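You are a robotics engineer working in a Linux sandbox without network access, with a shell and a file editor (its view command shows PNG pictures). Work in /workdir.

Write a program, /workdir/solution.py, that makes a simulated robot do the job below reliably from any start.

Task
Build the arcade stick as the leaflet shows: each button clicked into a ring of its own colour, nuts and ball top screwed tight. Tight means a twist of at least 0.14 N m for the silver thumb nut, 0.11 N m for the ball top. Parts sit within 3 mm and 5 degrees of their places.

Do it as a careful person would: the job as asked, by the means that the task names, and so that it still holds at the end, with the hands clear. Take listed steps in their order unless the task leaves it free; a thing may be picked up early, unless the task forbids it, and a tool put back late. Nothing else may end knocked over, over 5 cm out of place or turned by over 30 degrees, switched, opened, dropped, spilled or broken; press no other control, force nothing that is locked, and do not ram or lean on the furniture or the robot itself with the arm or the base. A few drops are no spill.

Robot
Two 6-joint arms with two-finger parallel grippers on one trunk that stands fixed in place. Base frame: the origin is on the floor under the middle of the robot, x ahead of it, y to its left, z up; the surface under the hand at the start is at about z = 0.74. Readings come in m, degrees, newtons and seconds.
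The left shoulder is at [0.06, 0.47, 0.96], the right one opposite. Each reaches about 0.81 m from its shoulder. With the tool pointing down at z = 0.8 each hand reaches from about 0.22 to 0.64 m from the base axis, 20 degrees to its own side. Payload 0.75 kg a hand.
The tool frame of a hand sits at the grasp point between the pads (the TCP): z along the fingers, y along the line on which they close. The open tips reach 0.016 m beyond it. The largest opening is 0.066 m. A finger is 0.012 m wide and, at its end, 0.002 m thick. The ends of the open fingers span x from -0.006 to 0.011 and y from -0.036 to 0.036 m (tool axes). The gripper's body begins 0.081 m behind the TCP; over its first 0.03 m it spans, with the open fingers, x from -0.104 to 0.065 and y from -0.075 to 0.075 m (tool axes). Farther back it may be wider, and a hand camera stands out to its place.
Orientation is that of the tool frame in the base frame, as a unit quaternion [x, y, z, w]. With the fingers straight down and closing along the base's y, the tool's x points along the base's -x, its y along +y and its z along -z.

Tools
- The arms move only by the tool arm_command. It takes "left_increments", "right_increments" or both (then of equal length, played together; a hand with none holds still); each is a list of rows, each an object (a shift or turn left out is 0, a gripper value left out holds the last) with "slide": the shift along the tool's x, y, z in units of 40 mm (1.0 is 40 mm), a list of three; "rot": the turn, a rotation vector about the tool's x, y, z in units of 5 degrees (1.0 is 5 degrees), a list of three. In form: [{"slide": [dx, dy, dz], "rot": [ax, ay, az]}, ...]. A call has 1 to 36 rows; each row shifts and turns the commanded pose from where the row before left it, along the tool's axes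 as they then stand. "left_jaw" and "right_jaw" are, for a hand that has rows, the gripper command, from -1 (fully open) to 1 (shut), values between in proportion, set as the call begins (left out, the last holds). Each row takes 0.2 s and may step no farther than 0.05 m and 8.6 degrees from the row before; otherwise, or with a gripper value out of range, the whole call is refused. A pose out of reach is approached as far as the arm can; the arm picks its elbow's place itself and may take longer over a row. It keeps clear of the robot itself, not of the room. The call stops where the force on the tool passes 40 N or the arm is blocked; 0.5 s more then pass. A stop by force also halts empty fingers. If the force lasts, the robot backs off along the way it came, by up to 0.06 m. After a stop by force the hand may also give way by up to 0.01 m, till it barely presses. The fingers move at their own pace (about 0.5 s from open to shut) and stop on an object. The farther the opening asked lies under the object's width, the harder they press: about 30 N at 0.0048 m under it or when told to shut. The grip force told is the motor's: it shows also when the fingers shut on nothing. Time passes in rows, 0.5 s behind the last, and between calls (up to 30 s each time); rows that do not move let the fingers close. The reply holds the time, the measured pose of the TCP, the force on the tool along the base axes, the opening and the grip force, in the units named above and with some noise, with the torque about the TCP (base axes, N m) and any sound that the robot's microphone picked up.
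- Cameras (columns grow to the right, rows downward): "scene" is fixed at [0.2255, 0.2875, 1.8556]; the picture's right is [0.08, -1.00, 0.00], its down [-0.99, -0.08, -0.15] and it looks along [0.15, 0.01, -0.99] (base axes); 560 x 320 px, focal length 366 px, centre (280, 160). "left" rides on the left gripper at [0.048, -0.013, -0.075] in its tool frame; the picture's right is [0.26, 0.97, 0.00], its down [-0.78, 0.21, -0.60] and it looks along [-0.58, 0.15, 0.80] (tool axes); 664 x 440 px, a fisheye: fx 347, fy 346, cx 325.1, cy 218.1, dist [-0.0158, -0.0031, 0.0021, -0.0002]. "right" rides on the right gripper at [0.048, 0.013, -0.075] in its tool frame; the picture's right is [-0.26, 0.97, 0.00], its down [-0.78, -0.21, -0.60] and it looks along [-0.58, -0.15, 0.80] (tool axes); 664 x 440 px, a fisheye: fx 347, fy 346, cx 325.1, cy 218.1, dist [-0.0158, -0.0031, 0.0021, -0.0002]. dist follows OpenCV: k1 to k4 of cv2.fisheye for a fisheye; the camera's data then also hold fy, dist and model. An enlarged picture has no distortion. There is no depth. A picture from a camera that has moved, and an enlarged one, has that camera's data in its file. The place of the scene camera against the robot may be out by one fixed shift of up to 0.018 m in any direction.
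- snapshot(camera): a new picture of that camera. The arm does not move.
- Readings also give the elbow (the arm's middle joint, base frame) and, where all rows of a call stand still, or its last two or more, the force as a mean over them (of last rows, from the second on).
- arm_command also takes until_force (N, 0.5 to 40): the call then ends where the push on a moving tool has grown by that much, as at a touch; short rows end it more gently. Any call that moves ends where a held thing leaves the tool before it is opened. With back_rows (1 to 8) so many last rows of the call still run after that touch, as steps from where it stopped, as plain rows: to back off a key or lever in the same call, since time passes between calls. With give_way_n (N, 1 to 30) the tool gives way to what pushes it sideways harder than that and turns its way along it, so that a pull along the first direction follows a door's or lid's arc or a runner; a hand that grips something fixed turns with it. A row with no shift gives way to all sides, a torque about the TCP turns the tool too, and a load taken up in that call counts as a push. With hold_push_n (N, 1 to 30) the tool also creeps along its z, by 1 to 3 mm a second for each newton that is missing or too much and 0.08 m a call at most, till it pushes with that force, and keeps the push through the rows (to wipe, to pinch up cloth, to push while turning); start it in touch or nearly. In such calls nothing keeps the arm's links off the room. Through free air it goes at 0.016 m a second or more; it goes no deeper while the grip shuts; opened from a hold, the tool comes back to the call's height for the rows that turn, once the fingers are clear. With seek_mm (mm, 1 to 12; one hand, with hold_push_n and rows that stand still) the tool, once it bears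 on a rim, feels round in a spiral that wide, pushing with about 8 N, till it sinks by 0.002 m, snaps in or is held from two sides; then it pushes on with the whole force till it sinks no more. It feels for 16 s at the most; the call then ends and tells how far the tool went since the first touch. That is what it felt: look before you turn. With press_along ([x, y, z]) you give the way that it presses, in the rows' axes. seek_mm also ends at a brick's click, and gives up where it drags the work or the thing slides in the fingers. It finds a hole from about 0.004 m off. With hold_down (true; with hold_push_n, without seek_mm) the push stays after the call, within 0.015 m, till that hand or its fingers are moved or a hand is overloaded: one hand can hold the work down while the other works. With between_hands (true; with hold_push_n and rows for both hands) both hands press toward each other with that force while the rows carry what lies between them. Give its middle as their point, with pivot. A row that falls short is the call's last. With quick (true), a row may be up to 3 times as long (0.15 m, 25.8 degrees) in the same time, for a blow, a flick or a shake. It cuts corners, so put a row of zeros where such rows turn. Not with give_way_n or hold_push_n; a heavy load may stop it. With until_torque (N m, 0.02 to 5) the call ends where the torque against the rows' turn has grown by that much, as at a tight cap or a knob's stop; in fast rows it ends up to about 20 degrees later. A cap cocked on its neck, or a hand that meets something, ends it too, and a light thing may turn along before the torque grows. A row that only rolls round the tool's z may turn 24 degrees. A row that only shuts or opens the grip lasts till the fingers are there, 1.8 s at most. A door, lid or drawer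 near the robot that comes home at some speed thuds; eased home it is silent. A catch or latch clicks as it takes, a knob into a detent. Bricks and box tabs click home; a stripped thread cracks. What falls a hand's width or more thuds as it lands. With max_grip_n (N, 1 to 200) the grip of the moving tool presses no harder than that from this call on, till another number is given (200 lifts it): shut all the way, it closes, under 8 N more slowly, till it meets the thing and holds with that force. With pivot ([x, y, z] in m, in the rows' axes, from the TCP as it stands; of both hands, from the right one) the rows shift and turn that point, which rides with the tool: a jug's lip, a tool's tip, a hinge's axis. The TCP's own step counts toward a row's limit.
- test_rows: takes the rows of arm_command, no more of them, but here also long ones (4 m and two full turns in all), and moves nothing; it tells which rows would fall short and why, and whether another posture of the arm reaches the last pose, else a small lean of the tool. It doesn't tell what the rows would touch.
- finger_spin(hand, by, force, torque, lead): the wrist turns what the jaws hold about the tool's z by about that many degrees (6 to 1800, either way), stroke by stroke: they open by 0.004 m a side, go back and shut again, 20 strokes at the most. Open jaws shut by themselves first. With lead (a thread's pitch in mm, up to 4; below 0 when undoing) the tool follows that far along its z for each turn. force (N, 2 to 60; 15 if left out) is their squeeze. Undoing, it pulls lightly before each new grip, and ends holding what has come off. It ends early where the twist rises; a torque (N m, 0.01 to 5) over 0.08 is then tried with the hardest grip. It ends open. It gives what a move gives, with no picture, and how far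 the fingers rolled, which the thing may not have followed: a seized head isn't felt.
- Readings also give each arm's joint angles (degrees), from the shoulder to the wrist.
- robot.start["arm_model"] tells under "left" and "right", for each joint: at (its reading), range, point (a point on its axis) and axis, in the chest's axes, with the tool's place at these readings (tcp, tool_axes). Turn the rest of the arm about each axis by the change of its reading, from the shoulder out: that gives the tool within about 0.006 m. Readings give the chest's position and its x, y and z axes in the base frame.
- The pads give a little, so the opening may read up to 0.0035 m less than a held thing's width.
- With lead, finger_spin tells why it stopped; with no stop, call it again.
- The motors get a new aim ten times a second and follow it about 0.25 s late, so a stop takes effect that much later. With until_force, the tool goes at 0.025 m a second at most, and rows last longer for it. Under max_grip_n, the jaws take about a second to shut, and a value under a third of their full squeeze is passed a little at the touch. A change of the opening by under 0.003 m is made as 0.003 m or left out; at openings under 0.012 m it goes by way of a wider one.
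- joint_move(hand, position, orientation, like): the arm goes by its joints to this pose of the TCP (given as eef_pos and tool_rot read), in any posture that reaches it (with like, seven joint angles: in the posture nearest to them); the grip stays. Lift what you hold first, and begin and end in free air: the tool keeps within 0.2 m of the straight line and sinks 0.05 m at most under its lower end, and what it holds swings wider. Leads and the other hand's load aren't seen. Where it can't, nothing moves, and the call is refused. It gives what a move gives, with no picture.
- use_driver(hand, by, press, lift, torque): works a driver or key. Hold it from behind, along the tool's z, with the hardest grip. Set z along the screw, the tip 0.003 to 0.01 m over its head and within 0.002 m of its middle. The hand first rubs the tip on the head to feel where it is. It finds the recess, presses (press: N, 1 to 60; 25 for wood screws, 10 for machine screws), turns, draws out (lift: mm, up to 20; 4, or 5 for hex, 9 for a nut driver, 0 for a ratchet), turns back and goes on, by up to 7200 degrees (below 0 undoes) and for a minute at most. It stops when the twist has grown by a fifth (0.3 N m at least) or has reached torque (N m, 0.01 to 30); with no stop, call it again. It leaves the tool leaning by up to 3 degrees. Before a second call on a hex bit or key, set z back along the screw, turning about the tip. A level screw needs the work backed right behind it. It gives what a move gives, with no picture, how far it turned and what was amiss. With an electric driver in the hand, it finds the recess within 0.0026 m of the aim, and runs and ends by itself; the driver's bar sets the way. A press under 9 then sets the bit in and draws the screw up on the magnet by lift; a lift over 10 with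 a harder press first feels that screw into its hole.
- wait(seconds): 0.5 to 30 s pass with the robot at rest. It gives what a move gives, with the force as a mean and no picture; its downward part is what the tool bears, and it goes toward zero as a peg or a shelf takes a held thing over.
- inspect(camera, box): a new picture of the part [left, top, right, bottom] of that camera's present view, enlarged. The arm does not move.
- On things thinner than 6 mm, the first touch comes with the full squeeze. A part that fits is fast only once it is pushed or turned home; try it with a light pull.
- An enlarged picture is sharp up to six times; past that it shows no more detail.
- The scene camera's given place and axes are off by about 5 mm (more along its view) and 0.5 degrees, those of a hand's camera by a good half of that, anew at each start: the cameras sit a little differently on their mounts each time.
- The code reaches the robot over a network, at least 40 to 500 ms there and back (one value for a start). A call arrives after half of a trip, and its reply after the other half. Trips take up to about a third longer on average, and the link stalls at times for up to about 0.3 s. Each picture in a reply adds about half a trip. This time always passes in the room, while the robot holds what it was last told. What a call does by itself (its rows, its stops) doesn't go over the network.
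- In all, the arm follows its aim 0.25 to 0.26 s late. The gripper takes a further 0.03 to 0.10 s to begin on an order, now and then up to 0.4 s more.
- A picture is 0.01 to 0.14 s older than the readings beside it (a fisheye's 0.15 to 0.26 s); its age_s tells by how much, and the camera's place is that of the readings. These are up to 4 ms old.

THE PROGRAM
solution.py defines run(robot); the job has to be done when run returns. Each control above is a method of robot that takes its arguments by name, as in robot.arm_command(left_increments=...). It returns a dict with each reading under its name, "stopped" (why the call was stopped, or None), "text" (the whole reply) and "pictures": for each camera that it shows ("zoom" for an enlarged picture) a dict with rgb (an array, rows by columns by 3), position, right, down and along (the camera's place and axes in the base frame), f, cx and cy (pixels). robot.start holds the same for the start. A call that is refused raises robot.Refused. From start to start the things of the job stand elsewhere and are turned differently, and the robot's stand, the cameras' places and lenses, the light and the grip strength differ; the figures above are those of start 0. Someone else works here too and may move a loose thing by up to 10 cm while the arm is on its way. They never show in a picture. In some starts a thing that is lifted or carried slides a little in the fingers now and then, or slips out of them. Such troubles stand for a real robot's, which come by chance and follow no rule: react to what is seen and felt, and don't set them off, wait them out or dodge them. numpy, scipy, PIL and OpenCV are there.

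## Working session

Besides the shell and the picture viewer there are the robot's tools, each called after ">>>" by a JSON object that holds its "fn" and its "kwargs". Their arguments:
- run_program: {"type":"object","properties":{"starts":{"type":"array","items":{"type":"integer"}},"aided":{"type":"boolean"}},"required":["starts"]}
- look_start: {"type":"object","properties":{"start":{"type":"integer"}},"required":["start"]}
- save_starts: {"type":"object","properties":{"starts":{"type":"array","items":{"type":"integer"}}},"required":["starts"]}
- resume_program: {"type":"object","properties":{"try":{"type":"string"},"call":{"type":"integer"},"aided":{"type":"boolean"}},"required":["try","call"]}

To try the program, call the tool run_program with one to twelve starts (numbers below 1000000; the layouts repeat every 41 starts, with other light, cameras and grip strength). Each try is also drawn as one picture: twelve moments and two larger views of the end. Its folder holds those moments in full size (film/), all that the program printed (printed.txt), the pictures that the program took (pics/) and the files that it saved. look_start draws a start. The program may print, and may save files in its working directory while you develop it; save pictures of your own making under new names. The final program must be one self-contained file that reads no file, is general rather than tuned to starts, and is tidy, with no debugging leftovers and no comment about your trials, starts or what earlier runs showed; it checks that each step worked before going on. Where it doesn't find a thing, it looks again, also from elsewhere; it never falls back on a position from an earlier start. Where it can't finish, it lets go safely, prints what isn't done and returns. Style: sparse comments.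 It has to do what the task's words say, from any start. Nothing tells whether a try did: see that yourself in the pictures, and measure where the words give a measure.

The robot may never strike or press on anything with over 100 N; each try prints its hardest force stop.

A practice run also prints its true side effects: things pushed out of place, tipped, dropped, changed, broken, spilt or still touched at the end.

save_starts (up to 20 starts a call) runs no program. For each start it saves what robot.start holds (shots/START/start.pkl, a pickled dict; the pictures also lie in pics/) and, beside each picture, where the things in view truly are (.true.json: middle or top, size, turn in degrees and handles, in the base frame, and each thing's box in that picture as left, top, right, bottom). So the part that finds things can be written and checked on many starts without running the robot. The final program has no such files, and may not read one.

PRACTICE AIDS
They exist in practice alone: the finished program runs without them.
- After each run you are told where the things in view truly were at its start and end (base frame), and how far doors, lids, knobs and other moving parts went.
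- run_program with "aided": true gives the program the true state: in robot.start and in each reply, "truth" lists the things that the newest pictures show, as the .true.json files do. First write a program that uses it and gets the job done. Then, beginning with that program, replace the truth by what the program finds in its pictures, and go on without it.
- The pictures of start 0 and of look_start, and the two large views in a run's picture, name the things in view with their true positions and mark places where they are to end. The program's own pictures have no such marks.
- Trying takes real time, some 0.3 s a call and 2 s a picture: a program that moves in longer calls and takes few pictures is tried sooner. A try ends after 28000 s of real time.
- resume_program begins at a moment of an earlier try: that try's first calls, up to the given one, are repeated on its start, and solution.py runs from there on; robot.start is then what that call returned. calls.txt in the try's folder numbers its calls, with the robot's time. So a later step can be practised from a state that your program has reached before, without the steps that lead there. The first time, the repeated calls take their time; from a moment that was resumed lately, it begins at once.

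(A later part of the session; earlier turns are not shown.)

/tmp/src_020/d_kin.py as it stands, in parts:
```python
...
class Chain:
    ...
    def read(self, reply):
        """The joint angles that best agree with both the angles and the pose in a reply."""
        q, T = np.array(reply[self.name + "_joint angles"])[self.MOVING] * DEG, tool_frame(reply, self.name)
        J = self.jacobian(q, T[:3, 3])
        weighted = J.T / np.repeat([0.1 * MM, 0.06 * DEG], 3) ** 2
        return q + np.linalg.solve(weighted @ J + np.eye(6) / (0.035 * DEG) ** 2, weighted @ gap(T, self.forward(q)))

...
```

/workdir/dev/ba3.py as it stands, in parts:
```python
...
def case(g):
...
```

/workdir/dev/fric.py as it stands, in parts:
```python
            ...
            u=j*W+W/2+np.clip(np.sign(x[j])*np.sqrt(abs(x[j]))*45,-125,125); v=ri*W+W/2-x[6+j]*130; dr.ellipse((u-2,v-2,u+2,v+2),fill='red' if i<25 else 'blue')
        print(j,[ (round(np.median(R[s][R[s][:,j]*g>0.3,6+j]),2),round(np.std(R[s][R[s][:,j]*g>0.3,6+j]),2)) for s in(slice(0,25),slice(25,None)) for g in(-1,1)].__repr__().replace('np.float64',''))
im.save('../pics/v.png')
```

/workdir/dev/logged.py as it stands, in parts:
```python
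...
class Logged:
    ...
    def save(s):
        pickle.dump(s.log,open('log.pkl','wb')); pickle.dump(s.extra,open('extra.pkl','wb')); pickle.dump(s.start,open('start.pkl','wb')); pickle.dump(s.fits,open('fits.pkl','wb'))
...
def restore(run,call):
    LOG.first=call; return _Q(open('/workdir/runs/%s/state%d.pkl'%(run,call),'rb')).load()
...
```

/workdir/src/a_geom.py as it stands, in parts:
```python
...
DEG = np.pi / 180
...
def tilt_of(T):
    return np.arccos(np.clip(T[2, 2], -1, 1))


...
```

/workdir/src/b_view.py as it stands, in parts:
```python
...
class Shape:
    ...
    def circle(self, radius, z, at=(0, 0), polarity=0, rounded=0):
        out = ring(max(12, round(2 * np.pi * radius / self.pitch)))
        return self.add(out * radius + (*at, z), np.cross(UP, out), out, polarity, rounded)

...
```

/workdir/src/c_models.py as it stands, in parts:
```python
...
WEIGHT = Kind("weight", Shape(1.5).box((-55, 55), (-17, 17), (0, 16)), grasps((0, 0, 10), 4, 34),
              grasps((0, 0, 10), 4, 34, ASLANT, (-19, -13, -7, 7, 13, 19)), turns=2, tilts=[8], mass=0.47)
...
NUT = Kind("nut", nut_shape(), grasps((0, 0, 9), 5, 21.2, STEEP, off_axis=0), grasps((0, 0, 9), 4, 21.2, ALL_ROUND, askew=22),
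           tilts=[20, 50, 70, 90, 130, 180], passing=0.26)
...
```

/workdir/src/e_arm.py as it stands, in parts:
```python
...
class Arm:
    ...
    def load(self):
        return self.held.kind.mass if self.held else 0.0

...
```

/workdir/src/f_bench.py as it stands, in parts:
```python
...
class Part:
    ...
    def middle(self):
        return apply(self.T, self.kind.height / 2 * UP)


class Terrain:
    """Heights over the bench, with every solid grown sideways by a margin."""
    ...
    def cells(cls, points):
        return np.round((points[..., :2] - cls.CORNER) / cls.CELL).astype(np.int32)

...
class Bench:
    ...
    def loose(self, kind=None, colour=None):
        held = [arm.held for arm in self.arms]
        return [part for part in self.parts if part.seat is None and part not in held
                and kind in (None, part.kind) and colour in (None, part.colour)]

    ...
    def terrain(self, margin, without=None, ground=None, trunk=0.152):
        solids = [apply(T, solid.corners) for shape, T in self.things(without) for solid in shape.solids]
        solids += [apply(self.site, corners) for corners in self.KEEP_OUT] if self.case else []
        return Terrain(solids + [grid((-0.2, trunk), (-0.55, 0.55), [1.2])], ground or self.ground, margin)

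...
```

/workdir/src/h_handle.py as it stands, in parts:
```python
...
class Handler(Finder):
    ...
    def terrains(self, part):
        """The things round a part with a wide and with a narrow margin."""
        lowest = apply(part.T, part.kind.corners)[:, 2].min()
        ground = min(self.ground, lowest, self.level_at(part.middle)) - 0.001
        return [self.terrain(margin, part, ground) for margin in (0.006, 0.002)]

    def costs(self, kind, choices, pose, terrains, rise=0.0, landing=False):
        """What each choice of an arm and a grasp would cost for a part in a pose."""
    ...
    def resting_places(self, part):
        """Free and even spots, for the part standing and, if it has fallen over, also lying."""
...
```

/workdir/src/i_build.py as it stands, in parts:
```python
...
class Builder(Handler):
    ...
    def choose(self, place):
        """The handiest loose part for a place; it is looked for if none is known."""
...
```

```bash
cd /workdir; ls runs | grep "020\|021"; python3 - <<'E'
from PIL import Image
import glob
ims=[Image.open(f).crop((0,600,640,1000)) for f in sorted(glob.glob('/workdir/runs/020_*/film.png'))+glob.glob('/workdir/runs/021_*/film.png')]
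W=Image.new('RGB',(1280,800))
for i,im in enumerate(ims[:4]): W.paste(im,(640*(i%2),400*(i//2)))
W.save('/workdir/pics/v.png')
E
grep -v "stops so far" runs/023_start8/log.txt | sed -n '/===== the weight/,$p' | head -30 | cut -c1-140; grep -v "stops so far" runs/023_start3/log.txt | sed -n '/===== the weight/,/===== the lever/p' | cut -c1-140;  grep -v "stops so far" runs/023_start3/log.txt | sed -n '/===== the nut at (66, 116/,$p' | head -12 | cut -c1-140
```

```text
020_start1
020_start12
020_start8
021_start1
 211  421s ===== the weight at (-33, -40) mm in the case
the weight cannot be brought to its place; trying again
 211  421s TROUBLE <run_path>.Trouble: the weight cannot be brought to its place
 217  431s track left 0.70/872 [-0.2  0.1 -0.1 -0.   0.   0. ] pic217
the weight cannot be brought to its place; trying again
 217  431s TROUBLE <run_path>.Trouble: the weight cannot be brought to its place
 223  438s track left 0.71/858 [-0.1  0.3 -0.  -0.   0.   0. ] pic223
the weight cannot be brought to its place; trying again
 223  438s TROUBLE <run_path>.Trouble: the weight cannot be brought to its place
 229  446s track left 0.70/850 [-0.  -0.  -0.2 -0.   0.   0. ] pic229
the weight cannot be brought to its place; trying again
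 229  446s TROUBLE <run_path>.Trouble: the weight cannot be brought to its place
 235  454s track left 0.70/873 [ 0.1 -0.4 -0.2 -0.   0.  -0. ] pic235
the weight cannot be brought to its place; trying again
 235  454s TROUBLE <run_path>.Trouble: the weight cannot be brought to its place
 241  462s track left 0.70/853 [ 0.2  0.1 -0.2 -0.   0.  -0. ] pic241
the weight cannot be brought to its place; trying again
 241  462s TROUBLE <run_path>.Trouble: the weight cannot be brought to its place
 247  469s track left 0.70/872 [-0.2  0.1 -0.1 -0.   0.  -0. ] pic247
the weight cannot be brought to its place; trying again
 247  469s TROUBLE <run_path>.Trouble: the weight cannot be brought to its place
 253  477s track left 0.70/866 [ 0.   0.2 -0.3 -0.   0.  -0. ] pic253
the weight cannot be brought to its place; trying again
 253  477s TROUBLE <run_path>.Trouble: the weight cannot be brought to its place
 259  484s track left 0.70/853 [-0.1 -0.1 -0.3 -0.   0.   0. ] pic259
 259  484s GIVE UP too many tries for the weight at (-33, -40) mm in the case
 259  484s checkpoint 259
 105  169s ===== the weight at (-33, -40) mm in the case
 105  169s route weight left [-7. 15. -1.] [0.606 0.116 0.741] [0.539 0.396 0.748] relay 6 20.77
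 107  176s measure weight 0.78/196 [-1.2  4.6  3.9 -0.1 -0.  -0. ] pic107
 113  182s grasp [ 0.2 -0.6 -0.1 -0.2 -0.2  0.1] opening 0.046 lift 1.1
 114  184s width 0.0349
 116  188s hoist [64.8 19.3 90.7] 2.264 0.8648
 117  190s hoist [ 65.5  18.6 104.2] 1.865 0.8628
 118  191s hoist [ 65.6  19.8 115.9] 1.484 0.8675
 119  193s hoist [ 66.7  16.8 121.9] 1.384 0.8773
 120  194s hoist [ 66.7  18.8 121. ] 1.371 0.8688
 121  196s hoist [ 67.8  13.5 123.9] 1.391 0.8824
 122  198s hoist [ 68.   17.2 121.8] 1.388 0.8636
 123  199s hoist [ 68.   16.6 122.2] 1.389 0.8665
 124  201s hoist [ 68.1  16.6 122.2] 1.389 0.8663
 125  202s hoist [ 68.1  16.5 122.3] 1.39 0.8661
 126  204s hoist [ 68.1  16.5 122.2] 1.391 0.866
 127  205s hoist [ 68.2  16.5 122.2] 1.392 0.8659
 128  207s hoist [ 68.1  18.7 121.1] 1.378 0.8562
 129  208s hoist [ 68.1  18.5 121.4] 1.374 0.8574
 130  210s hoist [ 68.2  17.8 121.6] 1.384 0.8597
 131  212s hoist [ 68.2  19.3 120.9] 1.369 0.8533
 132  212s grip weight 0.54/157 [-0.4  0.4 -0.2 -0.6 -1.6 -0.6] pic132
the left arm was stopped on its way: stopped in row 6 (left hand): the arm was blocked; the commanded pose is now the measured one; trying a
 133  214s TROUBLE <run_path>.Trouble: the left arm was stopped on its way: stopped in row 6 (left hand): the arm was blocked; the commanded
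 136  219s track left 0.88/564 [-0.1 -0.   0.  -0.  -0.   0.1] pic136
 142  229s   ident weight tilt 11 filled 0.55 merit 0.05 None 0.45/180 [22.4 -2.   2.   0.   0.   0. ] pic142
 142  229s route weight left [0. 0. 0.] [0.515 0.131 0.756] [0.408 0.04  0.754] 8.365
 145  242s measure weight 0.17/171 [-11.3  -5.2   0.4  -0.4   3.8  -4.1] pic145
the weight is not where it was; trying again
 146  242s TROUBLE <run_path>.Trouble: the weight is not where it was
 150  253s grip weight 0.00/164 [-0.   0.  -0.1  0.6  0.  -0.3] pic150
 158  266s track left 0.79/825 [ 0.2 -0.  -0.3  0.1  0.  -0.1] pic158
 158  266s route weight left [0. 0. 0.] [0.538 0.396 0.748] [0.408 0.04  0.754] 7.409
 160  270s measure weight 0.01/321 [  4.9 -10.9   0.    0.   -0.    2.3] pic160
the weight is not where it was; trying again
 161  270s TROUBLE <run_path>.Trouble: the weight is not where it was
 167  281s track left 0.79/774 [-0.1  0.  -0.   0.   0.   0.1] pic167
 169  284s survey left [0.1  0.32 0.  ] left 293 ['weight']
 171  287s survey left [0.02 0.12 0.  ] left 277 ['weight']
 173  289s survey left [0.02 0.04 0.  ] left 261 ['weight']
 175  292s survey left [-0.02  0.    0.  ] left 248 ['weight']
 177  294s survey left [ 0.02 -0.08  0.  ] left 223 ['weight']
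 180  301s survey right [-0.02 -0.12 -0.  ] left 210 ['weight']
 183  308s survey left [-0.06 -0.04 -0.  ] left 207 ['weight']
 185  310s survey left [-0.1   0.08  0.  ] left 197 ['weight']
 187  313s survey left [-0.1   0.16  0.  ] left 193 ['weight']
 189  315s survey left [-0.14  0.28  0.  ] left 187 ['weight']
 191  318s survey left [-0.14  0.36  0.  ] left 175 ['weight']
 193  320s survey left [0.02 0.44 0.  ] left 148 ['weight']
 195  322s survey left [0.06 0.36 0.  ] left 144 ['weight']
 197  326s survey left [ 0.06  0.08 -0.  ] left 137 ['weight']
 199  328s survey left [0.06 0.   0.  ] left 133 ['weight']
 201  330s survey left [ 0.1  -0.04  0.  ] left 131 ['weight']
 204  337s survey right [-0.1  -0.32 -0.  ] left 97 ['weight']
 206  339s survey right [-0.14 -0.4  -0.  ] left 85 ['weight']
 208  342s survey right [ 0.18 -0.4   0.  ] left 61 ['weight']
 211  345s   ident button tilt 0 filled 0.35 merit -0.38 yellow 0.08/187 [ 7.4 -6.7 -0.2  0.   0.   0. ] pic211
 211  345s   ident button tilt 112 filled 0.30 merit -0.19 yellow 0.34/301 [12.5 12.3 24.8  0.   0.   0. ] pic211
 211  345s patch [ 0.731 -0.336  0.74 ] girth 11.4 yellow hidden 0.34 -> None
 211  345s survey right [ 0.22 -0.24  0.  ] left 53 ['weight']
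 214  350s   ident button tilt 0 filled 0.34 merit -0.41 yellow 0.06/280 [-5.9  8.2 -0.5  0.   0.   0. ] pic214
 214  350s   ident button tilt 17 filled 0.39 merit -0.38 yellow 0.10/284 [-12.1   7.2   3.4   0.    0.    0. ] pic214
 214  350s patch [ 0.757 -0.327  0.74 ] girth 22.5 yellow hidden 0.34 -> None
 214  350s survey right [ 0.22 -0.16  0.  ] left 50 ['weight']
 217  354s   ident weight tilt 0 filled 0.08 merit -0.25 None 0.35/249 [-22.4   1.2   0.2   0.    0.    0. ] pic217
 217  354s   ident washer tilt 0 filled 0.17 merit -0.47 None 0.08/290 [ 0.  -3.2 20.5  0.   0.   0. ] pic217
 217  354s   ident weight tilt 0 filled 0.07 merit -0.29 None 0.35/248 [-19.9   1.    2.5   0.    0.    0. ] pic217
 217  354s   ident washer tilt 14 filled 0.22 merit -0.48 None 0.09/290 [-7.1 -2.7  5.3  0.   0.   0. ] pic217
 217  354s patch [ 0.256 -0.115  0.74 ] girth 18.0 None hidden 0.21 -> None
 218  354s   ident nut tilt 0 filled 0.15 merit -0.37 None 0.09/245 [-11.   -3.1  -7.7   0.    0.    0. ] pic218
 218  354s   ident sleeve tilt 0 filled 0.14 merit -0.29 None 0.27/272 [-3.4 13.5  0.3  0.   0.   0. ] pic218
 218  354s   ident nut tilt 89 filled 0.04 merit -0.33 None 0.22/222 [-6.8 -7.4 10.9  0.   0.   0. ] pic218
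 218  354s   ident sleeve tilt 89 filled 0.00 merit -0.44 None 0.24/337 [-11.7 -21.7   7.8   0.    0.    0. ] pic218
 218  354s patch [ 0.256 -0.062  0.748] girth 9.1 None hidden 0.05 -> None
 218  354s survey right [ 0.14 -0.2   0.  ] left 49 ['weight']
 221  372s survey left [-0.1  -0.08  0.  ] left 47 ['weight']
 223  374s survey left [-0.06  0.04  0.  ] left 46 ['weight']
 225  377s survey left [-0.02  0.08 -0.  ] left 45 ['weight']
 227  379s survey left [ 0.06  0.24 -0.  ] left 42 ['weight']
 229  382s survey left [-0.02  0.16  0.  ] left 41 ['weight']
 231  385s survey left [0.1  0.04 0.  ] left 39 ['weight']
 233  387s survey left [0.22 0.04 0.  ] left 36 ['weight']
 235  389s survey left [0.26 0.16 0.  ] left 33 ['weight']
 237  392s survey left [ 0.3   0.48 -0.  ] left 26 ['weight']
 239  396s survey left [-0.06  0.44  0.  ] left 24 ['weight']
 241  400s survey left [-0.1  0.   0. ] left 23 ['weight']
 244  406s survey right [ 0.3  -0.48  0.  ] left 12 ['weight']
 247  409s   ident button tilt 0 filled 0.29 merit -0.42 yellow 0.07/269 [-9.9 11.6 -0.7  0.   0.   0. ] pic247
 247  409s   ident button tilt 77 filled 0.43 merit -0.35 yellow 0.12/300 [-23.6  15.4  14.2   0.    0.    0. ] pic247
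 247  409s patch [ 0.712 -0.467  0.74 ] girth 19.5 yellow hidden 0.23 -> None
 247  409s survey right [ 0.3  -0.32  0.  ] left 9 ['weight']
 250  419s survey left [ 0.22 -0.08 -0.  ] left 7 ['weight']
 252  421s survey left [0.22 0.12 0.  ] left 6 ['weight']
 254  424s survey left [0.34 0.16 0.  ] left 5 ['weight']
 256  427s survey left [ 0.34  0.56 -0.  ] left 4 ['weight']
 259  432s survey right [-0.18 -0.48  0.  ] left 1 ['weight']
 261  435s survey right [-0.18 -0.56  0.  ] left 0 ['weight']
 264  440s   ident weight tilt 0 filled 0.55 merit 0.07 None 0.43/289 [-32.4 -37.6   1.    0.    0.    0. ] pic264
 264  440s   ident weight tilt 4 filled 0.55 merit 0.21 None 0.61/285 [25.9 42.3  3.1  0.   0.   0. ] pic264
 264  440s route weight left [  0. -10.   0.] [0.467 0.123 0.757] [0.408 0.04  0.754] 13.27
 266  445s measure weight 0.40/305 [-2.9 11.9  3.9  3.   2.  -0. ] pic266
 267  445s route weight left [-7.  0.  0.] [0.464 0.135 0.761] [0.539 0.396 0.748] relay 17 18.74
 269  451s measure weight 0.49/280 [ 2.1  1.2  2.1 -3.1 -9.4 -0.9] pic269
 273  456s grasp [ 0.6 -0.   0.8 -0.  -0.3 -0. ] opening 0.046 lift 1.1
 274  458s width 0.0342
 276  461s hoist [42.6 58.8 77.6] 0.7517 0.882
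 277  463s hoist [40.2 62.8 77.4] 0.469 0.8834
 278  464s hoist [37.9 66.8 77.6] 0.1679 0.8843
 279  466s hoist [35.6 70.8 77.5] -0.1382 0.8858
 280  466s grip weight 0.52/150 [ 0.   0.2  1.3 -2.3 -0.2  0.1] pic280
 282  473s grip weight 0.47/148 [-0.1 -0.5  0.2  3.4 -0.1  0.6] pic282
 288  483s route weight left [0. 0. 0.] [0.539 0.396 0.748] [0.408 0.04  0.754] 7.993
 290  487s measure weight 0.45/321 [  1.4 -11.3  -1.2  -0.3  -0.1   0.9] pic290
 293  489s measure weight 0.47/273 [-0.1 -0.2  0.2  0.  -0.1  0.1] pic293
 297  494s grasp [-0.2  0.5 -0.3  0.2 -0.2  0.3] opening 0.046 lift 2.5
 298  496s width 0.0337
 300  498s grip weight 0.51/246 [ 0.3 -3.7 -1.3  2.8 -0.1  0.2] pic300
 302  506s grip weight 0.50/226 [ 0.1  1.8  0.3 -1.8  1.  -0.4] pic302
 302  506s track left 0.71/152 [-0.   0.7 -0.2  0.  -0.   0.1] pic302
 304  508s grip weight 0.49/232 [-0.2  0.7  0.4 -0.8 -0.9 -0.2] pic304
 304  508s track left 0.40/140 [-2.7  1.3  1.7  0.4  0.1  0.8] pic304
 306  512s grip weight 0.57/240 [ 0.2 -1.4 -0.3  1.1 -0.3  0.5] pic306
 306  512s track left 0.41/130 [ 0.1 -0.   0.2  0.   0.1  0. ] pic306
 306  512s tap [-0. -0.] [-0.1829  0.1502]
 306  512s    sink [ 1.1 -1.4 11.8  0.9 -0.6  0.6] 0
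 307  515s    sink [-0.9  0.4  4.2  1.6  0.   0.6] 2
 308  516s    sink [-0.9  0.3  4.2  1.6  0.   0.6] 3.3
 309  518s    sink [-0.5  0.1  3.9  1.7 -0.2  0.6] 3.4
 310  519s    sink [-0.4  0.   2.8  1.7 -0.2  0.4] 3.7
 311  520s    sink [ 1.  -2.9  1.3  0.  -0.3 -0.2] 0.1
 312  521s    sink [ 0.9 -3.5 -1.5 -0.5 -0.4 -0.2] 7.1
 317  527s track left 0.50/285 [ 0.1 -0.4  0.  -0.   0.  -0.2] pic317
 318  527s measure weight 0.74/266 [ 1.1 -0.6 -1.8  0.1  0.1  0.1] pic318
 318  527s checkpoint 318
 318  527s ===== the lever unit at (0, 78) mm in the case
 558  860s ===== the nut at (66, 116) mm in the case
the nut cannot be brought to its place; trying again
 558  860s TROUBLE <run_path>.Trouble: the nut cannot be brought to its place
 564  870s track left 0.76/998 [ 0.   0.1  0.6 -0.  -0.  -0.1] pic564
the nut cannot be brought to its place; trying again
 564  870s TROUBLE <run_path>.Trouble: the nut cannot be brought to its place
 570  879s track left 0.75/995 [ 0.2 -0.2  0.8 -0.  -0.   0. ] pic570
the nut cannot be brought to its place; trying again
 570  879s TROUBLE <run_path>.Trouble: the nut cannot be brought to its place
 576  888s track left 0.76/973 [-0.   0.1  0.8 -0.  -0.  -0. ] pic576
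the nut cannot be brought to its place; trying again
 576  888s TROUBLE <run_path>.Trouble: the nut cannot be brought to its place
```

View /workdir/pics/v.png

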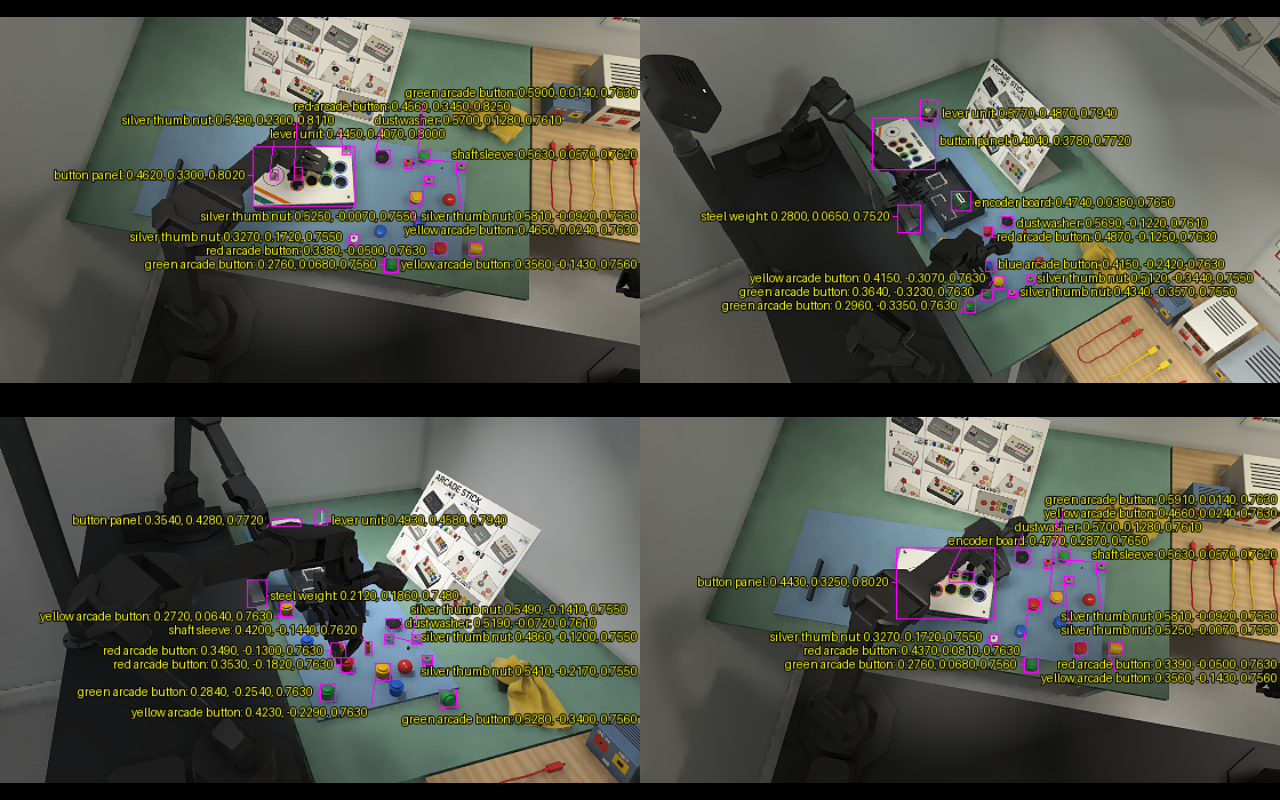

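```bash
cd /workdir; grep -v "stops so far" runs/023_start8/log.txt | sed -n '/===== the board/,/===== the weight/p' | grep -v "survey\|ident\|sink" | head -40 | cut -c1-130; grep "weight" runs/023_start8/log.txt | grep -v "survey\|cannot" | head -20 | cut -c1-130; python3 - <<'E'
import pickle
L=pickle.load(open('/workdir/runs/023_start3/log.pkl','rb'))
for i in (131,132,133,134,135,136,141,143,144,145,146,147,148):
    n,k,r,p=L[i]; print(i+1,n,r.get('left_gripper_width'),r.get('left_eef_pos'),r.get('heard'),r.get('stopped'),[(t['centre'],t['tilt']) for t in r.get('truth',[]) if 'weight' in t['name']])
E
```

```text
 159  350s ===== the board at (34, -40) mm in the case
 159  350s route board left [24.  0.  0.] [0.562 0.384 0.748] [0.523 0.301 0.747] relay 10 10.2
 161  356s measure board 0.43/693 [ 0.6  0.9 -0.4 -0.5 -0.4 -0.1] pic161
 169  366s grasp [ 0.9  0.   1.4  0.8  0.4 -0.1] opening 0.026 lift 6.8
 170  368s width 0.0157
 172  370s grip board 0.25/510 [-0.6  0.7 -1.9  0.4 -1.  -1.7] pic172
 174  375s grip board 0.24/511 [ 0.2  0.1 -2.6 -2.5 -1.3 -1.5] pic174
 180  385s route board left [0. 0. 0.] [0.53  0.301 0.747] [0.426 0.086 0.757] 0.09811
 182  387s measure board 0.59/697 [ 3.  -0.   0.4  0.   0.2 -0.9] pic182
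 187  392s grasp [-0.5  0.2 -0.1 -0.   0.4 -0.1] opening 0.026 lift 1.8
 188  394s width 0.0129
 190  396s grip board 0.55/490 [-0.  -0.1 -0.3 -0.2  0.9 -0.2] pic190
 192  401s grip board 0.51/490 [ 0.1  0.3  0.7 -0.2 -0.6 -0.1] pic192
 192  401s track left 0.67/222 [ 0.1 -0.1  0.2 -0.  -0.  -0. ] pic192
 194  403s grip board 0.53/493 [-0.1  0.1  0.   0.2  0.1  0.1] pic194
 194  403s track left 0.66/176 [ 0.   0.1  0.   0.1 -0.1  0. ] pic194
 196  405s grip board 0.54/490 [-0.   0.   0.  -0.   0.2 -0. ] pic196
 196  405s track left 0.60/145 [-0.   0.1  0.1  0.   0.   0.1] pic196
 200  410s tap [-0. -0.] [ 1.3778 -0.0508]
 210  421s track left 0.61/254 [ 0.2 -0.3 -0.   0.1  0.  -0.1] pic210
 211  421s measure board 0.55/697 [-0.6  0.5  0.9 -0.3  0.   0.1] pic211
 211  421s checkpoint 211
 211  421s ===== the weight at (-33, -40) mm in the case
  42   71s   ident weight tilt 0 filled 0.52 merit 0.04 None 0.41/245 [  2.9 -12.1  -8.4   0.    0.    0. ] pic42
  42   71s   ident weight tilt 6 filled 0.45 merit 0.13 None 0.58/298 [  3.4 -28.1   2.2   0.    0.    0. ] pic42
  42   71s patch [0.415 0.523 0.747] girth 24.2 None hidden 0.30 -> weight
  43   71s   ident weight tilt 0 filled 0.66 merit 0.39 None 0.75/321 [-19.9  -5.3  -1.5   0.    0.    0. ] pic43
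  43   71s patch [0.564 0.089 0.747] girth 18.1 None hidden 0.25 -> weight
  47   93s   ident weight tilt 0 filled 0.24 merit -0.41 None 0.11/321 [  8.9 -23.9  -8.4   0.    0.    0. ] pic47
  48   93s   ident weight tilt 0 filled 0.36 merit -0.13 None 0.32/232 [28.4  7.   0.   0.   0.   0. ] pic48
  48   93s   ident weight tilt 10 filled 0.44 merit -0.03 None 0.42/220 [17.2 11.3  4.3  0.   0.   0. ] pic48
  52  107s   ident weight tilt 0 filled 0.48 merit -0.16 None 0.24/322 [ 3.2 10.7 -6.9  0.   0.   0. ] pic52
  52  107s   ident weight tilt 14 filled 0.49 merit -0.31 None 0.12/322 [5.2 2.3 3.9 0.  0.  0. ] pic52
  53  107s   ident weight tilt 1 filled -0.56 merit -0.53 None 0.38/251 [24.7 -7.1 -1.9  0.   0.   0. ] pic53
  53  107s   ident weight tilt 13 filled -0.61 merit -0.30 None 0.68/248 [26.4 -5.2  2.5  0.   0.   0. ] pic53
  62  134s   ident weight tilt 0 filled -0.45 merit -0.59 None 0.27/296 [-12.3  21.9  -8.5   0.    0.    0. ] pic62
  90  184s   ident weight tilt 0 filled 0.70 merit 0.07 None 0.43/237 [27.1  3.5 -0.8  0.   0.   0. ] pic90
  90  184s   ident weight tilt 10 filled 0.73 merit 0.36 None 0.76/231 [27.2  6.1  2.6  0.   0.   0. ] pic90
  90  184s patch [0.303 0.31  0.747] girth 15.0 None hidden 0.25 -> weight
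  94  197s   ident weight tilt 0 filled 0.60 merit -0.04 None 0.32/153 [ 3.5 30.4 -0.   0.   0.   0. ] pic94
  94  197s   ident weight tilt 10 filled 0.63 merit 0.08 None 0.48/204 [ 4.9 34.1  1.1  0.   0.   0. ] pic94
  94  197s patch [0.418 0.319 0.747] girth 21.0 None hidden 0.25 -> weight
 101  228s   ident weight tilt 0 filled 0.05 merit -0.38 None 0.23/301 [-16.    7.4   0.6   0.    0.    0. ] pic101
132 snapshot None None None None [([0.48, 0.197, 0.842], 43)]
133 arm_command 0.034 [0.4683, 0.2051, 0.844] None stopped in row 6 (left hand): the arm was blocked; the commanded pose is now the measured one [([0.463, 0.208, 0.831], 48)]
134 arm_command 0.034 [0.4683, 0.2051, 0.8438] None None [([0.463, 0.208, 0.831], 48)]
135 arm_command 0.0661 [0.4351, 0.0856, 0.9227] None None [([0.461, 0.144, 0.774], 0)]
136 inspect None None None None [([0.461, 0.144, 0.774], 0)]
137 arm_command 0.0661 [0.4839, 0.1869, 0.8821] None None [([0.461, 0.144, 0.774], 0)]
142 inspect None None None None [([0.461, 0.144, 0.774], 0)]
144 arm_command 0.0661 [0.5042, 0.1233, 0.8121] None None [([0.461, 0.144, 0.774], 0)]
145 inspect None None None None [([0.461, 0.144, 0.774], 0)]
146 snapshot None None None None [([0.461, 0.144, 0.774], 0)]
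147 arm_command 0.0661 [0.5044, 0.1233, 0.8113] None None [([0.461, 0.144, 0.774], 0)]
148 arm_command 0.0661 [0.5035, 0.1246, 0.895] None None [([0.461, 0.144, 0.774], 0)]
149 arm_command 0.0661 [0.5402, 0.3885, 0.7903] None None [([0.461, 0.144, 0.774], 0)]
```

```bash
cd /workdir; cat > dev/state.py <<'E'
"""exec this: st(run,call) gives the checkpointed Builder under the present sources"""
import glob as _g
for _f in sorted(_g.glob('/workdir/src/[a-y]_*.py'))+['/workdir/dev/logged.py']: exec(compile(open(_f).read(),_f,'exec'))
class _L: log=[];fits=[];time=0;pics=0;first=0; Refused=RuntimeError
LOG=_L()
def st(run,call=None):
    if call is None: call=max(int(f.split('state')[-1][:-4]) for f in _g.glob('/workdir/runs/%s/state*.pkl'%run))
    return restore(run,call)[0]
def calls(run): return sorted(int(f.split('state')[-1][:-4]) for f in _g.glob('/workdir/runs/%s/state*.pkl'%run))
def show_parts(b):
    print('case',b.case.T[:3,3].round(3)); print('; '.join('%s %s %s t%.0f'%(p.kind.name,p.colour or '',p.middle.round(3),tilt_of(p.T)/DEG) for p in b.loose()))
def levelmap(b,places=()):
    L=b.levels; im=np.zeros(L.shape+(3,),'u1'); im[np.abs(L-b.ground)<.003]=(90,120,200); im[np.abs(L-b.ground+.008)<.003]=(90,170,110)
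    H=b.terrain(0.001).heights; im[H>b.ground+.002]=(230,200,120)
    for T in places: cv2.circle(im,tuple(int(v) for v in Terrain.cells(T[:3,3])[::-1]),2,(255,0,0),-1)
    return im[150:550,250:1000][::-1,::-1]
E
python3 - <<'E'
exec(open('/workdir/dev/state.py').read())
b=st('023_start3',558); show_parts(b)
pl=b.places[5]; part=b.choose(pl); k=NUT; t=b.terrains(part); ch=list(itertools.product(b.arms,k.grasps)); goal=b.case.T@pl.stop
print(part.middle, b.costs(k,ch,part.T,t).round(1), b.costs(k,ch,goal,t,pl.rise).round(1)); R=b.resting_places(part); print(len(R))
from PIL import Image
b8=st('023_start8',211); show_parts(b8)
Image.fromarray(np.vstack([levelmap(b,R),levelmap(b8,b8.resting_places(b8.loose(WEIGHT)[0]))])).save('/workdir/pics/v.png')
E
```

```text
case [0.442 0.08  0.75 ]
washer  [ 0.572 -0.121  0.761] t0; button green [0.303 0.076 0.759] t0; button blue [ 0.582 -0.24   0.762] t0; nut  [ 0.546 -0.174  0.756] t0; button yellow [ 0.311 -0.083  0.759] t0; button red [ 0.479 -0.293  0.761] t0; button blue [ 0.345 -0.175  0.761] t0; button yellow [ 0.416 -0.306  0.761] t0; nut  [ 0.488 -0.335  0.757] t0; button green [ 0.418 -0.209  0.76 ] t0; nut  [ 0.514 -0.238  0.755] t0; sleeve orange [ 0.517 -0.289  0.762] t0; ball top red [ 0.596 -0.292  0.76 ] t0; button red [ 0.409 -0.138  0.76 ] t0
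[ 0.5456 -0.1743  0.7561] [inf inf inf inf inf inf inf inf inf inf inf inf inf 2.5 2.1 1.7 1.3 0.8 0.4 0.  0.5 1.  1.5 1.9 2.3 2.9] [2.5 2.1 1.7 1.3 0.8 0.4 0.  0.4 0.8 1.3 1.7 2.2 2.6 inf inf inf inf inf inf inf inf inf inf inf inf inf]
48
case [0.392 0.125 0.749]
lever unit  [0.493 0.457 0.793] t0; washer  [ 0.525 -0.078  0.758] t0; nut  [ 0.551 -0.141  0.756] t0; button yellow [0.273 0.061 0.76 ] t0; nut  [ 0.41  -0.038  0.757] t0; ball top red [ 0.483 -0.239  0.758] t0; nut  [ 0.543 -0.218  0.756] t0; sleeve orange [ 0.423 -0.146  0.762] t0; button red [ 0.355 -0.185  0.759] t0; button yellow [ 0.426 -0.233  0.759] t0; button red [ 0.351 -0.133  0.76 ] t0; button blue [ 0.435 -0.292  0.759] t0; button blue [ 0.288 -0.088  0.761] t0; button green [ 0.532 -0.341  0.754] t83; weight  [0.546 0.083 0.743] t0; nut  [ 0.489 -0.121  0.756] t0; panel  [0.355 0.426 0.773] t0; nut  [0.572 0.391 0.747] t78; button green [ 0.284 -0.255  0.759] t0
```

View /workdir/pics/v.png

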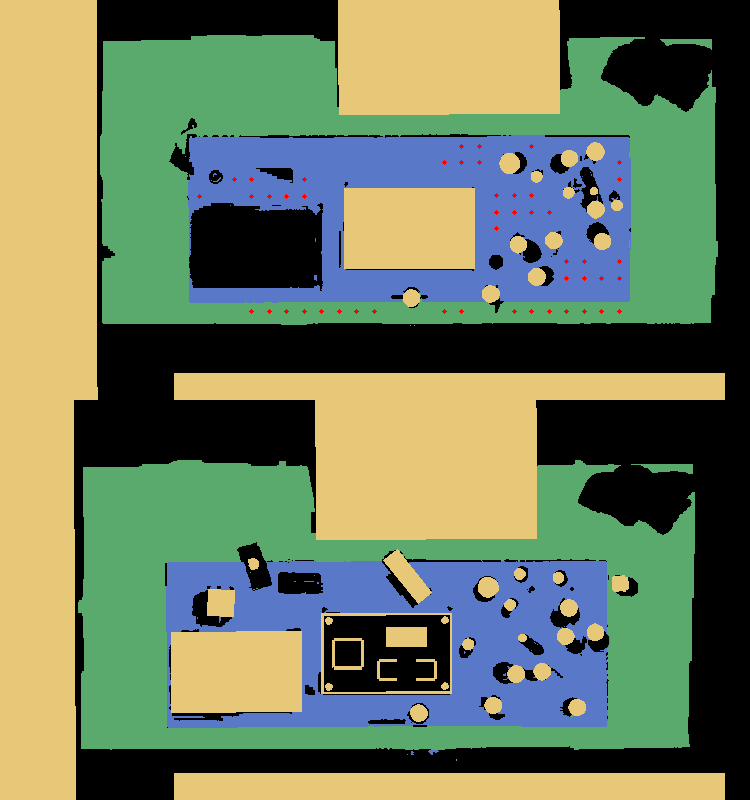

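```bash
cd /workdir; grep -n "ident.*merit 0\.\|patch" runs/023_start8/log.txt | grep -v "None$" | grep -A0 "\-> " | cut -c1-110 | awk -F: '{print $2}' | grep -v "button\|washer\|sleeve\|ball" ; python3 - <<'E'
import pickle,numpy as np
for n in range(20):
    s=pickle.load(open(f'/workdir/shots/{n}/start.pkl','rb')); import json,glob
    T={}
    for f in glob.glob(f'/workdir/shots/{n}/pics/*.true.json'):
        j=json.load(open(f)); j=j if isinstance(j,list) else j.get('things',[])
        for t in j: T[t['name']]=t
    p=np.array(T['button panel']['centre']); c=p+[.035,-.3,0]; w=T.get('steel weight'); b=T.get('encoder board'); l=T.get('lever unit')
    def d(t):
        if not t: return '-'
        v=np.array(t['centre'][:2])-[.06,.47]; a=(t['yaw']-np.degrees(np.arctan2(v[1],v[0]))+90)%180-90
        return '(%+.2f %+.2f z%.3f t%d) r%.2f a%+3d'%(*(np.array(t['centre'])-c)[:2],t['centre'][2],t['tilt'],np.hypot(*v),a)
    print(n,'case %.2f %.3f'%tuple(c[:2]),'W',d(w),'B',d(b),'L',d(l))
E
python3 dev/show.py 023_start8 42 43 90 94 -c 4 -s 330
```

```text
  41   71s patch [0.497 0.459 0.747] girth 30.0 None hidden 0.00 -> lever unit

  42   71s patch [0.415 0.523 0.747] girth 24.2 None hidden 0.30 -> weight

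  43   71s patch [0.564 0.089 0.747] girth 18.1 None hidden 0.25 -> weight

  46   93s patch [0.556 0.379 0.747] girth 18.6 green hidden 0.14 -> board


  49   93s patch [ 0.491 -0.127  0.747] girth 7.6 None hidden 0.33 -> nut

  54  107s patch [ 0.555 -0.149  0.747] girth 8.7 None hidden 0.29 -> nut


  62  134s patch [ 0.409 -0.04   0.747] girth 12.0 None hidden 0.00 -> nut


  67  143s patch [ 0.548 -0.225  0.747] girth 10.5 None hidden 0.00 -> nut








  90  184s patch [0.303 0.31  0.747] girth 15.0 None hidden 0.25 -> weight

  94  197s patch [0.418 0.319 0.747] girth 21.0 None hidden 0.25 -> weight

 104  246s patch [0.546 0.083 0.747] girth 18.1 None hidden 0.00 -> weight

 107  254s patch [ 0.487 -0.127  0.747] girth 11.7 None hidden 0.00 -> nut
 109  260s patch [0.355 0.469 0.747] girth 86.0 None hidden 0.17 -> panel

 140  309s patch [0.562 0.385 0.739] girth 10.6 None hidden 0.00 -> nut


 159  350s patch [0.544 0.382 0.747] girth 16.2 green hidden 0.00 -> board
0 case 0.44 0.328 W (+0.12 -0.03 z0.756 t0) r0.53 a-79 B (+0.16 +0.15 z0.755 t0) r0.54 a-26 L (+0.12 +0.38 z0.794 t0) r0.56 a+69
1 case 0.44 0.328 W (+0.15 -0.11 z0.756 t0) r0.59 a+81 B (+0.17 +0.07 z0.755 t0) r0.56 a +6 L (+0.11 +0.37 z0.794 t0) r0.54 a+52
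2 case 0.44 0.278 W (+0.17 +0.03 z0.756 t0) r0.57 a+46 B (+0.19 +0.20 z0.755 t12) r0.57 a-60 L (+0.13 +0.33 z0.794 t0) r0.53 a+26
3 case 0.44 0.078 W (+0.16 +0.04 z0.756 t0) r0.65 a-22 B - L (+0.14 +0.43 z0.794 t0) r0.52 a+62
4 case 0.44 0.078 W (+0.16 +0.06 z0.756 t0) r0.63 a-76 B (+0.15 +0.20 z0.755 t0) r0.56 a-71 L (+0.12 +0.40 z0.794 t0) r0.50 a+28
5 case 0.44 0.278 W (+0.15 +0.08 z0.756 t0) r0.54 a+15 B (+0.32 +0.25 z0.747 t0) r0.70 a-74 L (+0.11 +0.25 z0.794 t0) r0.49 a+57
6 case 0.44 0.178 W (+0.16 -0.08 z0.756 t0) r0.66 a-30 B (+0.19 +0.26 z0.754 t16) r0.57 a-80 L (+0.10 +0.41 z0.794 t0) r0.50 a+82
7 case 0.39 0.228 W (+0.17 +0.01 z0.756 t0) r0.55 a-84 B (+0.17 +0.18 z0.755 t0) r0.50 a+39 L (+0.09 +0.34 z0.794 t0) r0.44 a+51
8 case 0.39 0.128 W (+0.15 -0.04 z0.756 t0) r0.62 a+77 B (+0.17 +0.26 z0.755 t0) r0.51 a+26 L (+0.10 +0.33 z0.794 t0) r0.43 a+88
9 case 0.44 0.178 W (+0.15 -0.05 z0.756 t0) r0.63 a-52 B (+0.08 +0.20 z0.755 t0) r0.47 a -1 L (+0.12 +0.35 z0.794 t0) r0.50 a+59
10 case 0.44 0.278 W (+0.16 +0.03 z0.756 t0) r0.57 a-81 B (+0.16 +0.18 z0.755 t0) r0.54 a+38 L (+0.12 +0.40 z0.794 t0) r0.55 a-70
11 case 0.44 0.128 W (+0.15 +0.08 z0.756 t0) r0.60 a+52 B (+0.17 +0.32 z0.755 t0) r0.55 a-72 L (+0.12 +0.42 z0.794 t0) r0.51 a+78
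12 case 0.44 0.078 W (+0.15 +0.03 z0.756 t0) r0.64 a-18 B (+0.15 +0.16 z0.755 t0) r0.58 a+52 L (+0.14 +0.41 z0.794 t0) r0.52 a+31
13 case 0.44 0.078 W (+0.14 +0.05 z0.756 t0) r0.62 a-48 B (+0.20 +0.21 z0.752 t12) r0.61 a-74 L (+0.11 +0.34 z0.794 t0) r0.50 a-33
14 case 0.44 0.078 W (+0.15 +0.11 z0.756 t0) r0.60 a-89 B (+0.21 +0.28 z0.752 t6) r0.60 a+23 L (+0.11 +0.30 z0.794 t0) r0.50 a+28
15 case 0.44 0.278 W (+0.16 -0.04 z0.756 t0) r0.59 a+22 B (+0.10 +0.20 z0.755 t0) r0.48 a-29 L (+0.12 +0.43 z0.794 t0) r0.55 a -6
16 case 0.44 0.278 W (+0.13 -0.02 z0.756 t0) r0.55 a-56 B (+0.17 +0.11 z0.755 t0) r0.56 a-77 L (+0.12 +0.38 z0.794 t0) r0.53 a-75
17 case 0.44 0.278 W (+0.16 -0.04 z0.756 t0) r0.59 a+84 B (+0.15 +0.14 z0.755 t0) r0.53 a+36 L (+0.11 +0.24 z0.794 t0) r0.50 a+15
18 case 0.49 0.278 W (+0.12 -0.03 z0.756 t0) r0.59 a-62 B (+0.18 +0.19 z0.755 t0) r0.61 a-69 L (+0.09 +0.28 z0.794 t0) r0.53 a +0
19 case 0.44 0.228 W (+0.16 -0.04 z0.756 t0) r0.61 a-64 B (+0.09 +0.19 z0.755 t0) r0.48 a-18 L (+0.10 +0.31 z0.794 t0) r0.48 a+84
```

View /workdir/pics/v.png

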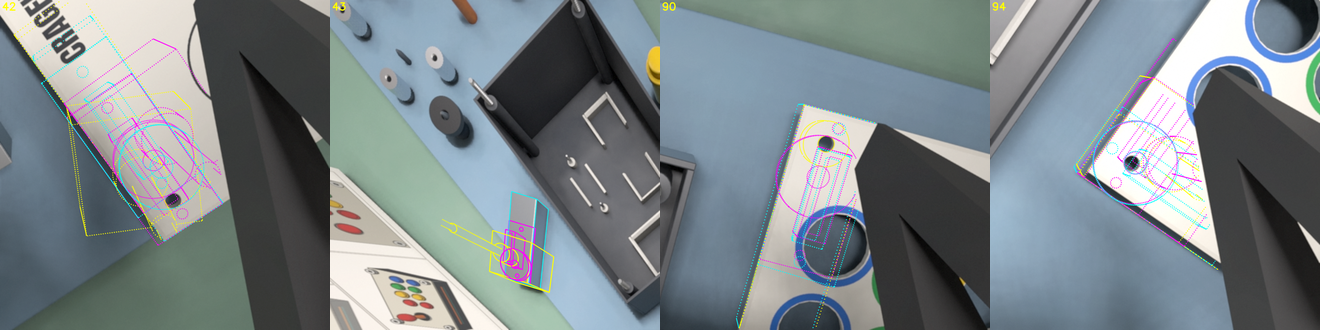

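```bash
cd /workdir; grep -n "survey\|panel" runs/023_start8/log.txt | head -12 | cut -c1-150; grep -c . runs/023_start8/log.txt; python3 - <<'E'
import pickle
L=pickle.load(open('/workdir/runs/023_start8/log.pkl','rb')); print([i+1 for i,x in enumerate(L[:160]) if x[0]=='snapshot'])
E
grep "ident nut.*merit 0" runs/023_start8/log.txt | cut -c1-130; python3 dev/show.py 023_start8 40 45 140 -c 3 -s 440
```

```text
22:  40   71s panel 0.43/983 [ 1.1 50.8  3.6  0.   0.   0.3] pic40
45:  43   71s survey left [0.02 0.28 0.  ] left 291 ['panel', 'board', 'nut', 'button', 'washer', 'sleeve', 'ball top']
66:  49   93s survey left [-0.06  0.08  0.  ] left 267 ['panel', 'nut', 'button', 'sleeve', 'ball top']
94:  55  107s survey left [-0.02  0.04  0.  ] left 257 ['panel', 'nut', 'button', 'sleeve', 'ball top']
102:  59  128s survey left [0.02 0.   0.  ] left 248 ['panel', 'nut', 'button', 'sleeve', 'ball top']
113:  63  134s survey left [ 0.06 -0.08  0.  ] left 230 ['panel', 'nut', 'button', 'sleeve', 'ball top']
127:  69  143s survey left [-0.02 -0.08  0.  ] left 214 ['panel', 'button']
140:  77  156s survey right [-0.1  -0.24  0.  ] left 181 ['panel', 'button']
146:  80  162s survey right [-0.1 -0.4  0. ] left 145 ['panel', 'button']
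152:  83  170s survey right [ 0.06 -0.16  0.  ] left 135 ['panel', 'button']
153:  86  181s survey left [-0.06 -0.04  0.  ] left 131 ['panel', 'button']
164:  90  184s survey left [-0.1   0.12  0.  ] left 126 ['panel', 'button']
331
[3, 6, 9, 23, 26, 40, 45, 51, 57, 61, 65, 72, 79, 82, 86, 88, 92, 99, 103, 106, 109, 112, 114, 116, 118, 120, 122, 125, 127, 130, 133, 135, 137, 139, 143, 146, 150, 152, 154, 158]
  49   93s   ident nut tilt 0 filled 0.56 merit 0.07 None 0.33/234 [-3.2  7.1  2.6  0.   0.   0. ] pic49
  54  107s   ident nut tilt 0 filled 0.56 merit 0.06 None 0.32/240 [-4.4  8.2  1.6  0.   0.   0. ] pic54
  62  134s   ident nut tilt 0 filled 0.84 merit 0.32 None 0.58/201 [1.1 2.6 3.  0.  0.  0. ] pic62
  67  143s   ident nut tilt 0 filled 0.59 merit 0.07 None 0.33/218 [-4.5  7.4  2.   0.   0.   0. ] pic67
 107  254s   ident nut tilt 0 filled 0.74 merit 0.35 None 0.61/206 [2.  5.3 2.4 0.  0.  0. ] pic107
 140  309s   ident nut tilt 78 filled 0.44 merit 0.04 None 0.40/206 [11.4 -1.   6.5  0.   0.   0. ] pic140
```

View /workdir/pics/v.png

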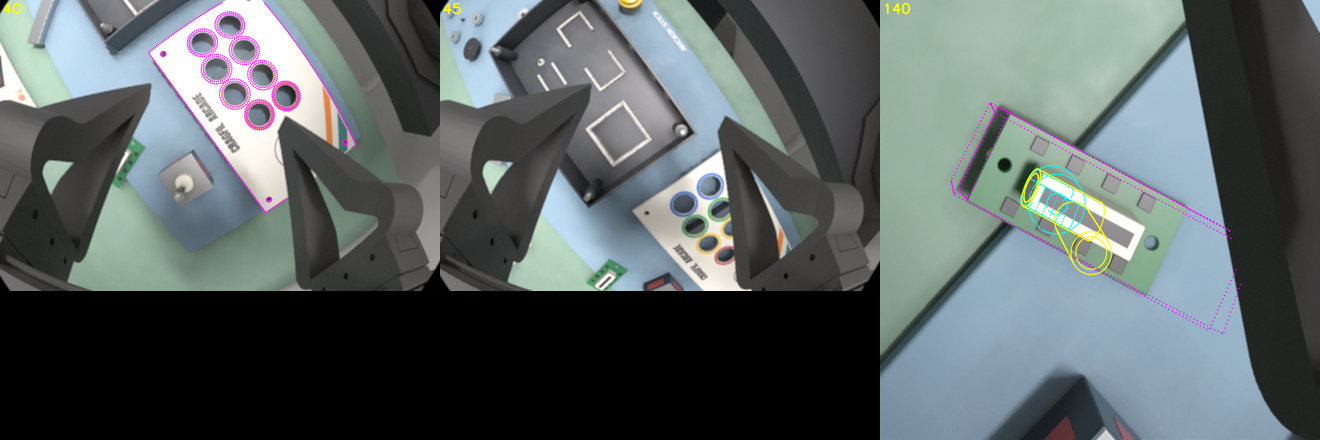

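```bash
cd /workdir
python3 - <<'E'
exec(open('/workdir/dev/state.py').read())
b=st('023_start3',558)
pl=b.places[5]; part=b.choose(pl); k=NUT; t=b.terrains(part); ch=list(itertools.product(b.arms,k.grasps)); R=b.resting_places(part)
for T in R:
    if abs(T[1,3])<.17: c=b.costs(k,ch,T,t,landing=True); print(T[:3,3].round(3),c[:13].min().round(1),c[13:].min().round(1))
print([x.heights.min() for x in t])
E
grep route runs/023_start3/log.txt | tail -3 | cut -c1-140; cat /tmp/dbg6.txt | cut -c1-1500 | sed 's/np.int64//g;s/np.float64//g'
```

```text
[0.276 0.01  0.74 ] inf inf
[ 0.276 -0.025  0.74 ] inf inf
[ 0.276 -0.13   0.74 ] inf inf
[0.276 0.15  0.74 ] inf inf
[ 0.276 -0.165  0.74 ] inf inf
[ 0.441 -0.095  0.748] inf 0.0
[ 0.474 -0.094  0.748] inf 0.0
[ 0.474 -0.129  0.748] inf 0.0
[ 0.507 -0.094  0.748] inf 0.4
[ 0.474 -0.164  0.748] inf 0.0
[ 0.507 -0.129  0.748] inf 0.0
[ 0.507 -0.164  0.748] inf 0.0
[0.573 0.011 0.748] inf inf
[ 0.573 -0.024  0.748] inf inf
[ 0.606 -0.164  0.748] inf 1.3
[ 0.573 -0.059  0.748] inf 2.1
[ 0.606 -0.059  0.748] inf 2.9
[ 0.606 -0.024  0.748] inf inf
[np.float32(0.74653625), np.float32(0.74653625)]
 389  623s route nut right [0. 0. 0.] [ 0.455 -0.117  0.749] [ 0.375 -0.095  0.748] relay 49 12.81
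 409  656s route nut left [ 0. 20.  0.] [ 0.376 -0.094  0.748] [0.539 0.466 0.748] relay 49 9.78
 427  690s route nut left [0. 0. 0.] [0.539 0.466 0.748] [0.375 0.197 0.81 ] 2.583e-06
washer 0.0 [ 0.5717 -0.0207  0.7611] case [0.4417 0.1793 0.7516] start [('r', (1), (3.3)), ('r', (2), (2.5)), ('r', (8), (4.1)), ('r', (9), (4.3))] end [('l', (1), (3.4)), ('l', (2), (2.5)), ('l', (3), (1.7)), ('l', (4), (0.8)), ('l', (5), (0.0)), ('l', (6), (0.8)), ('l', (7), (1.7)), ('l', (8), (2.5)), ('l', (9), (3.4)), ('l', (10), (4.3)), ('l', (11), (4.4)), ('l', (12), (4.0)), ('l', (13), (4.4))] 48
```

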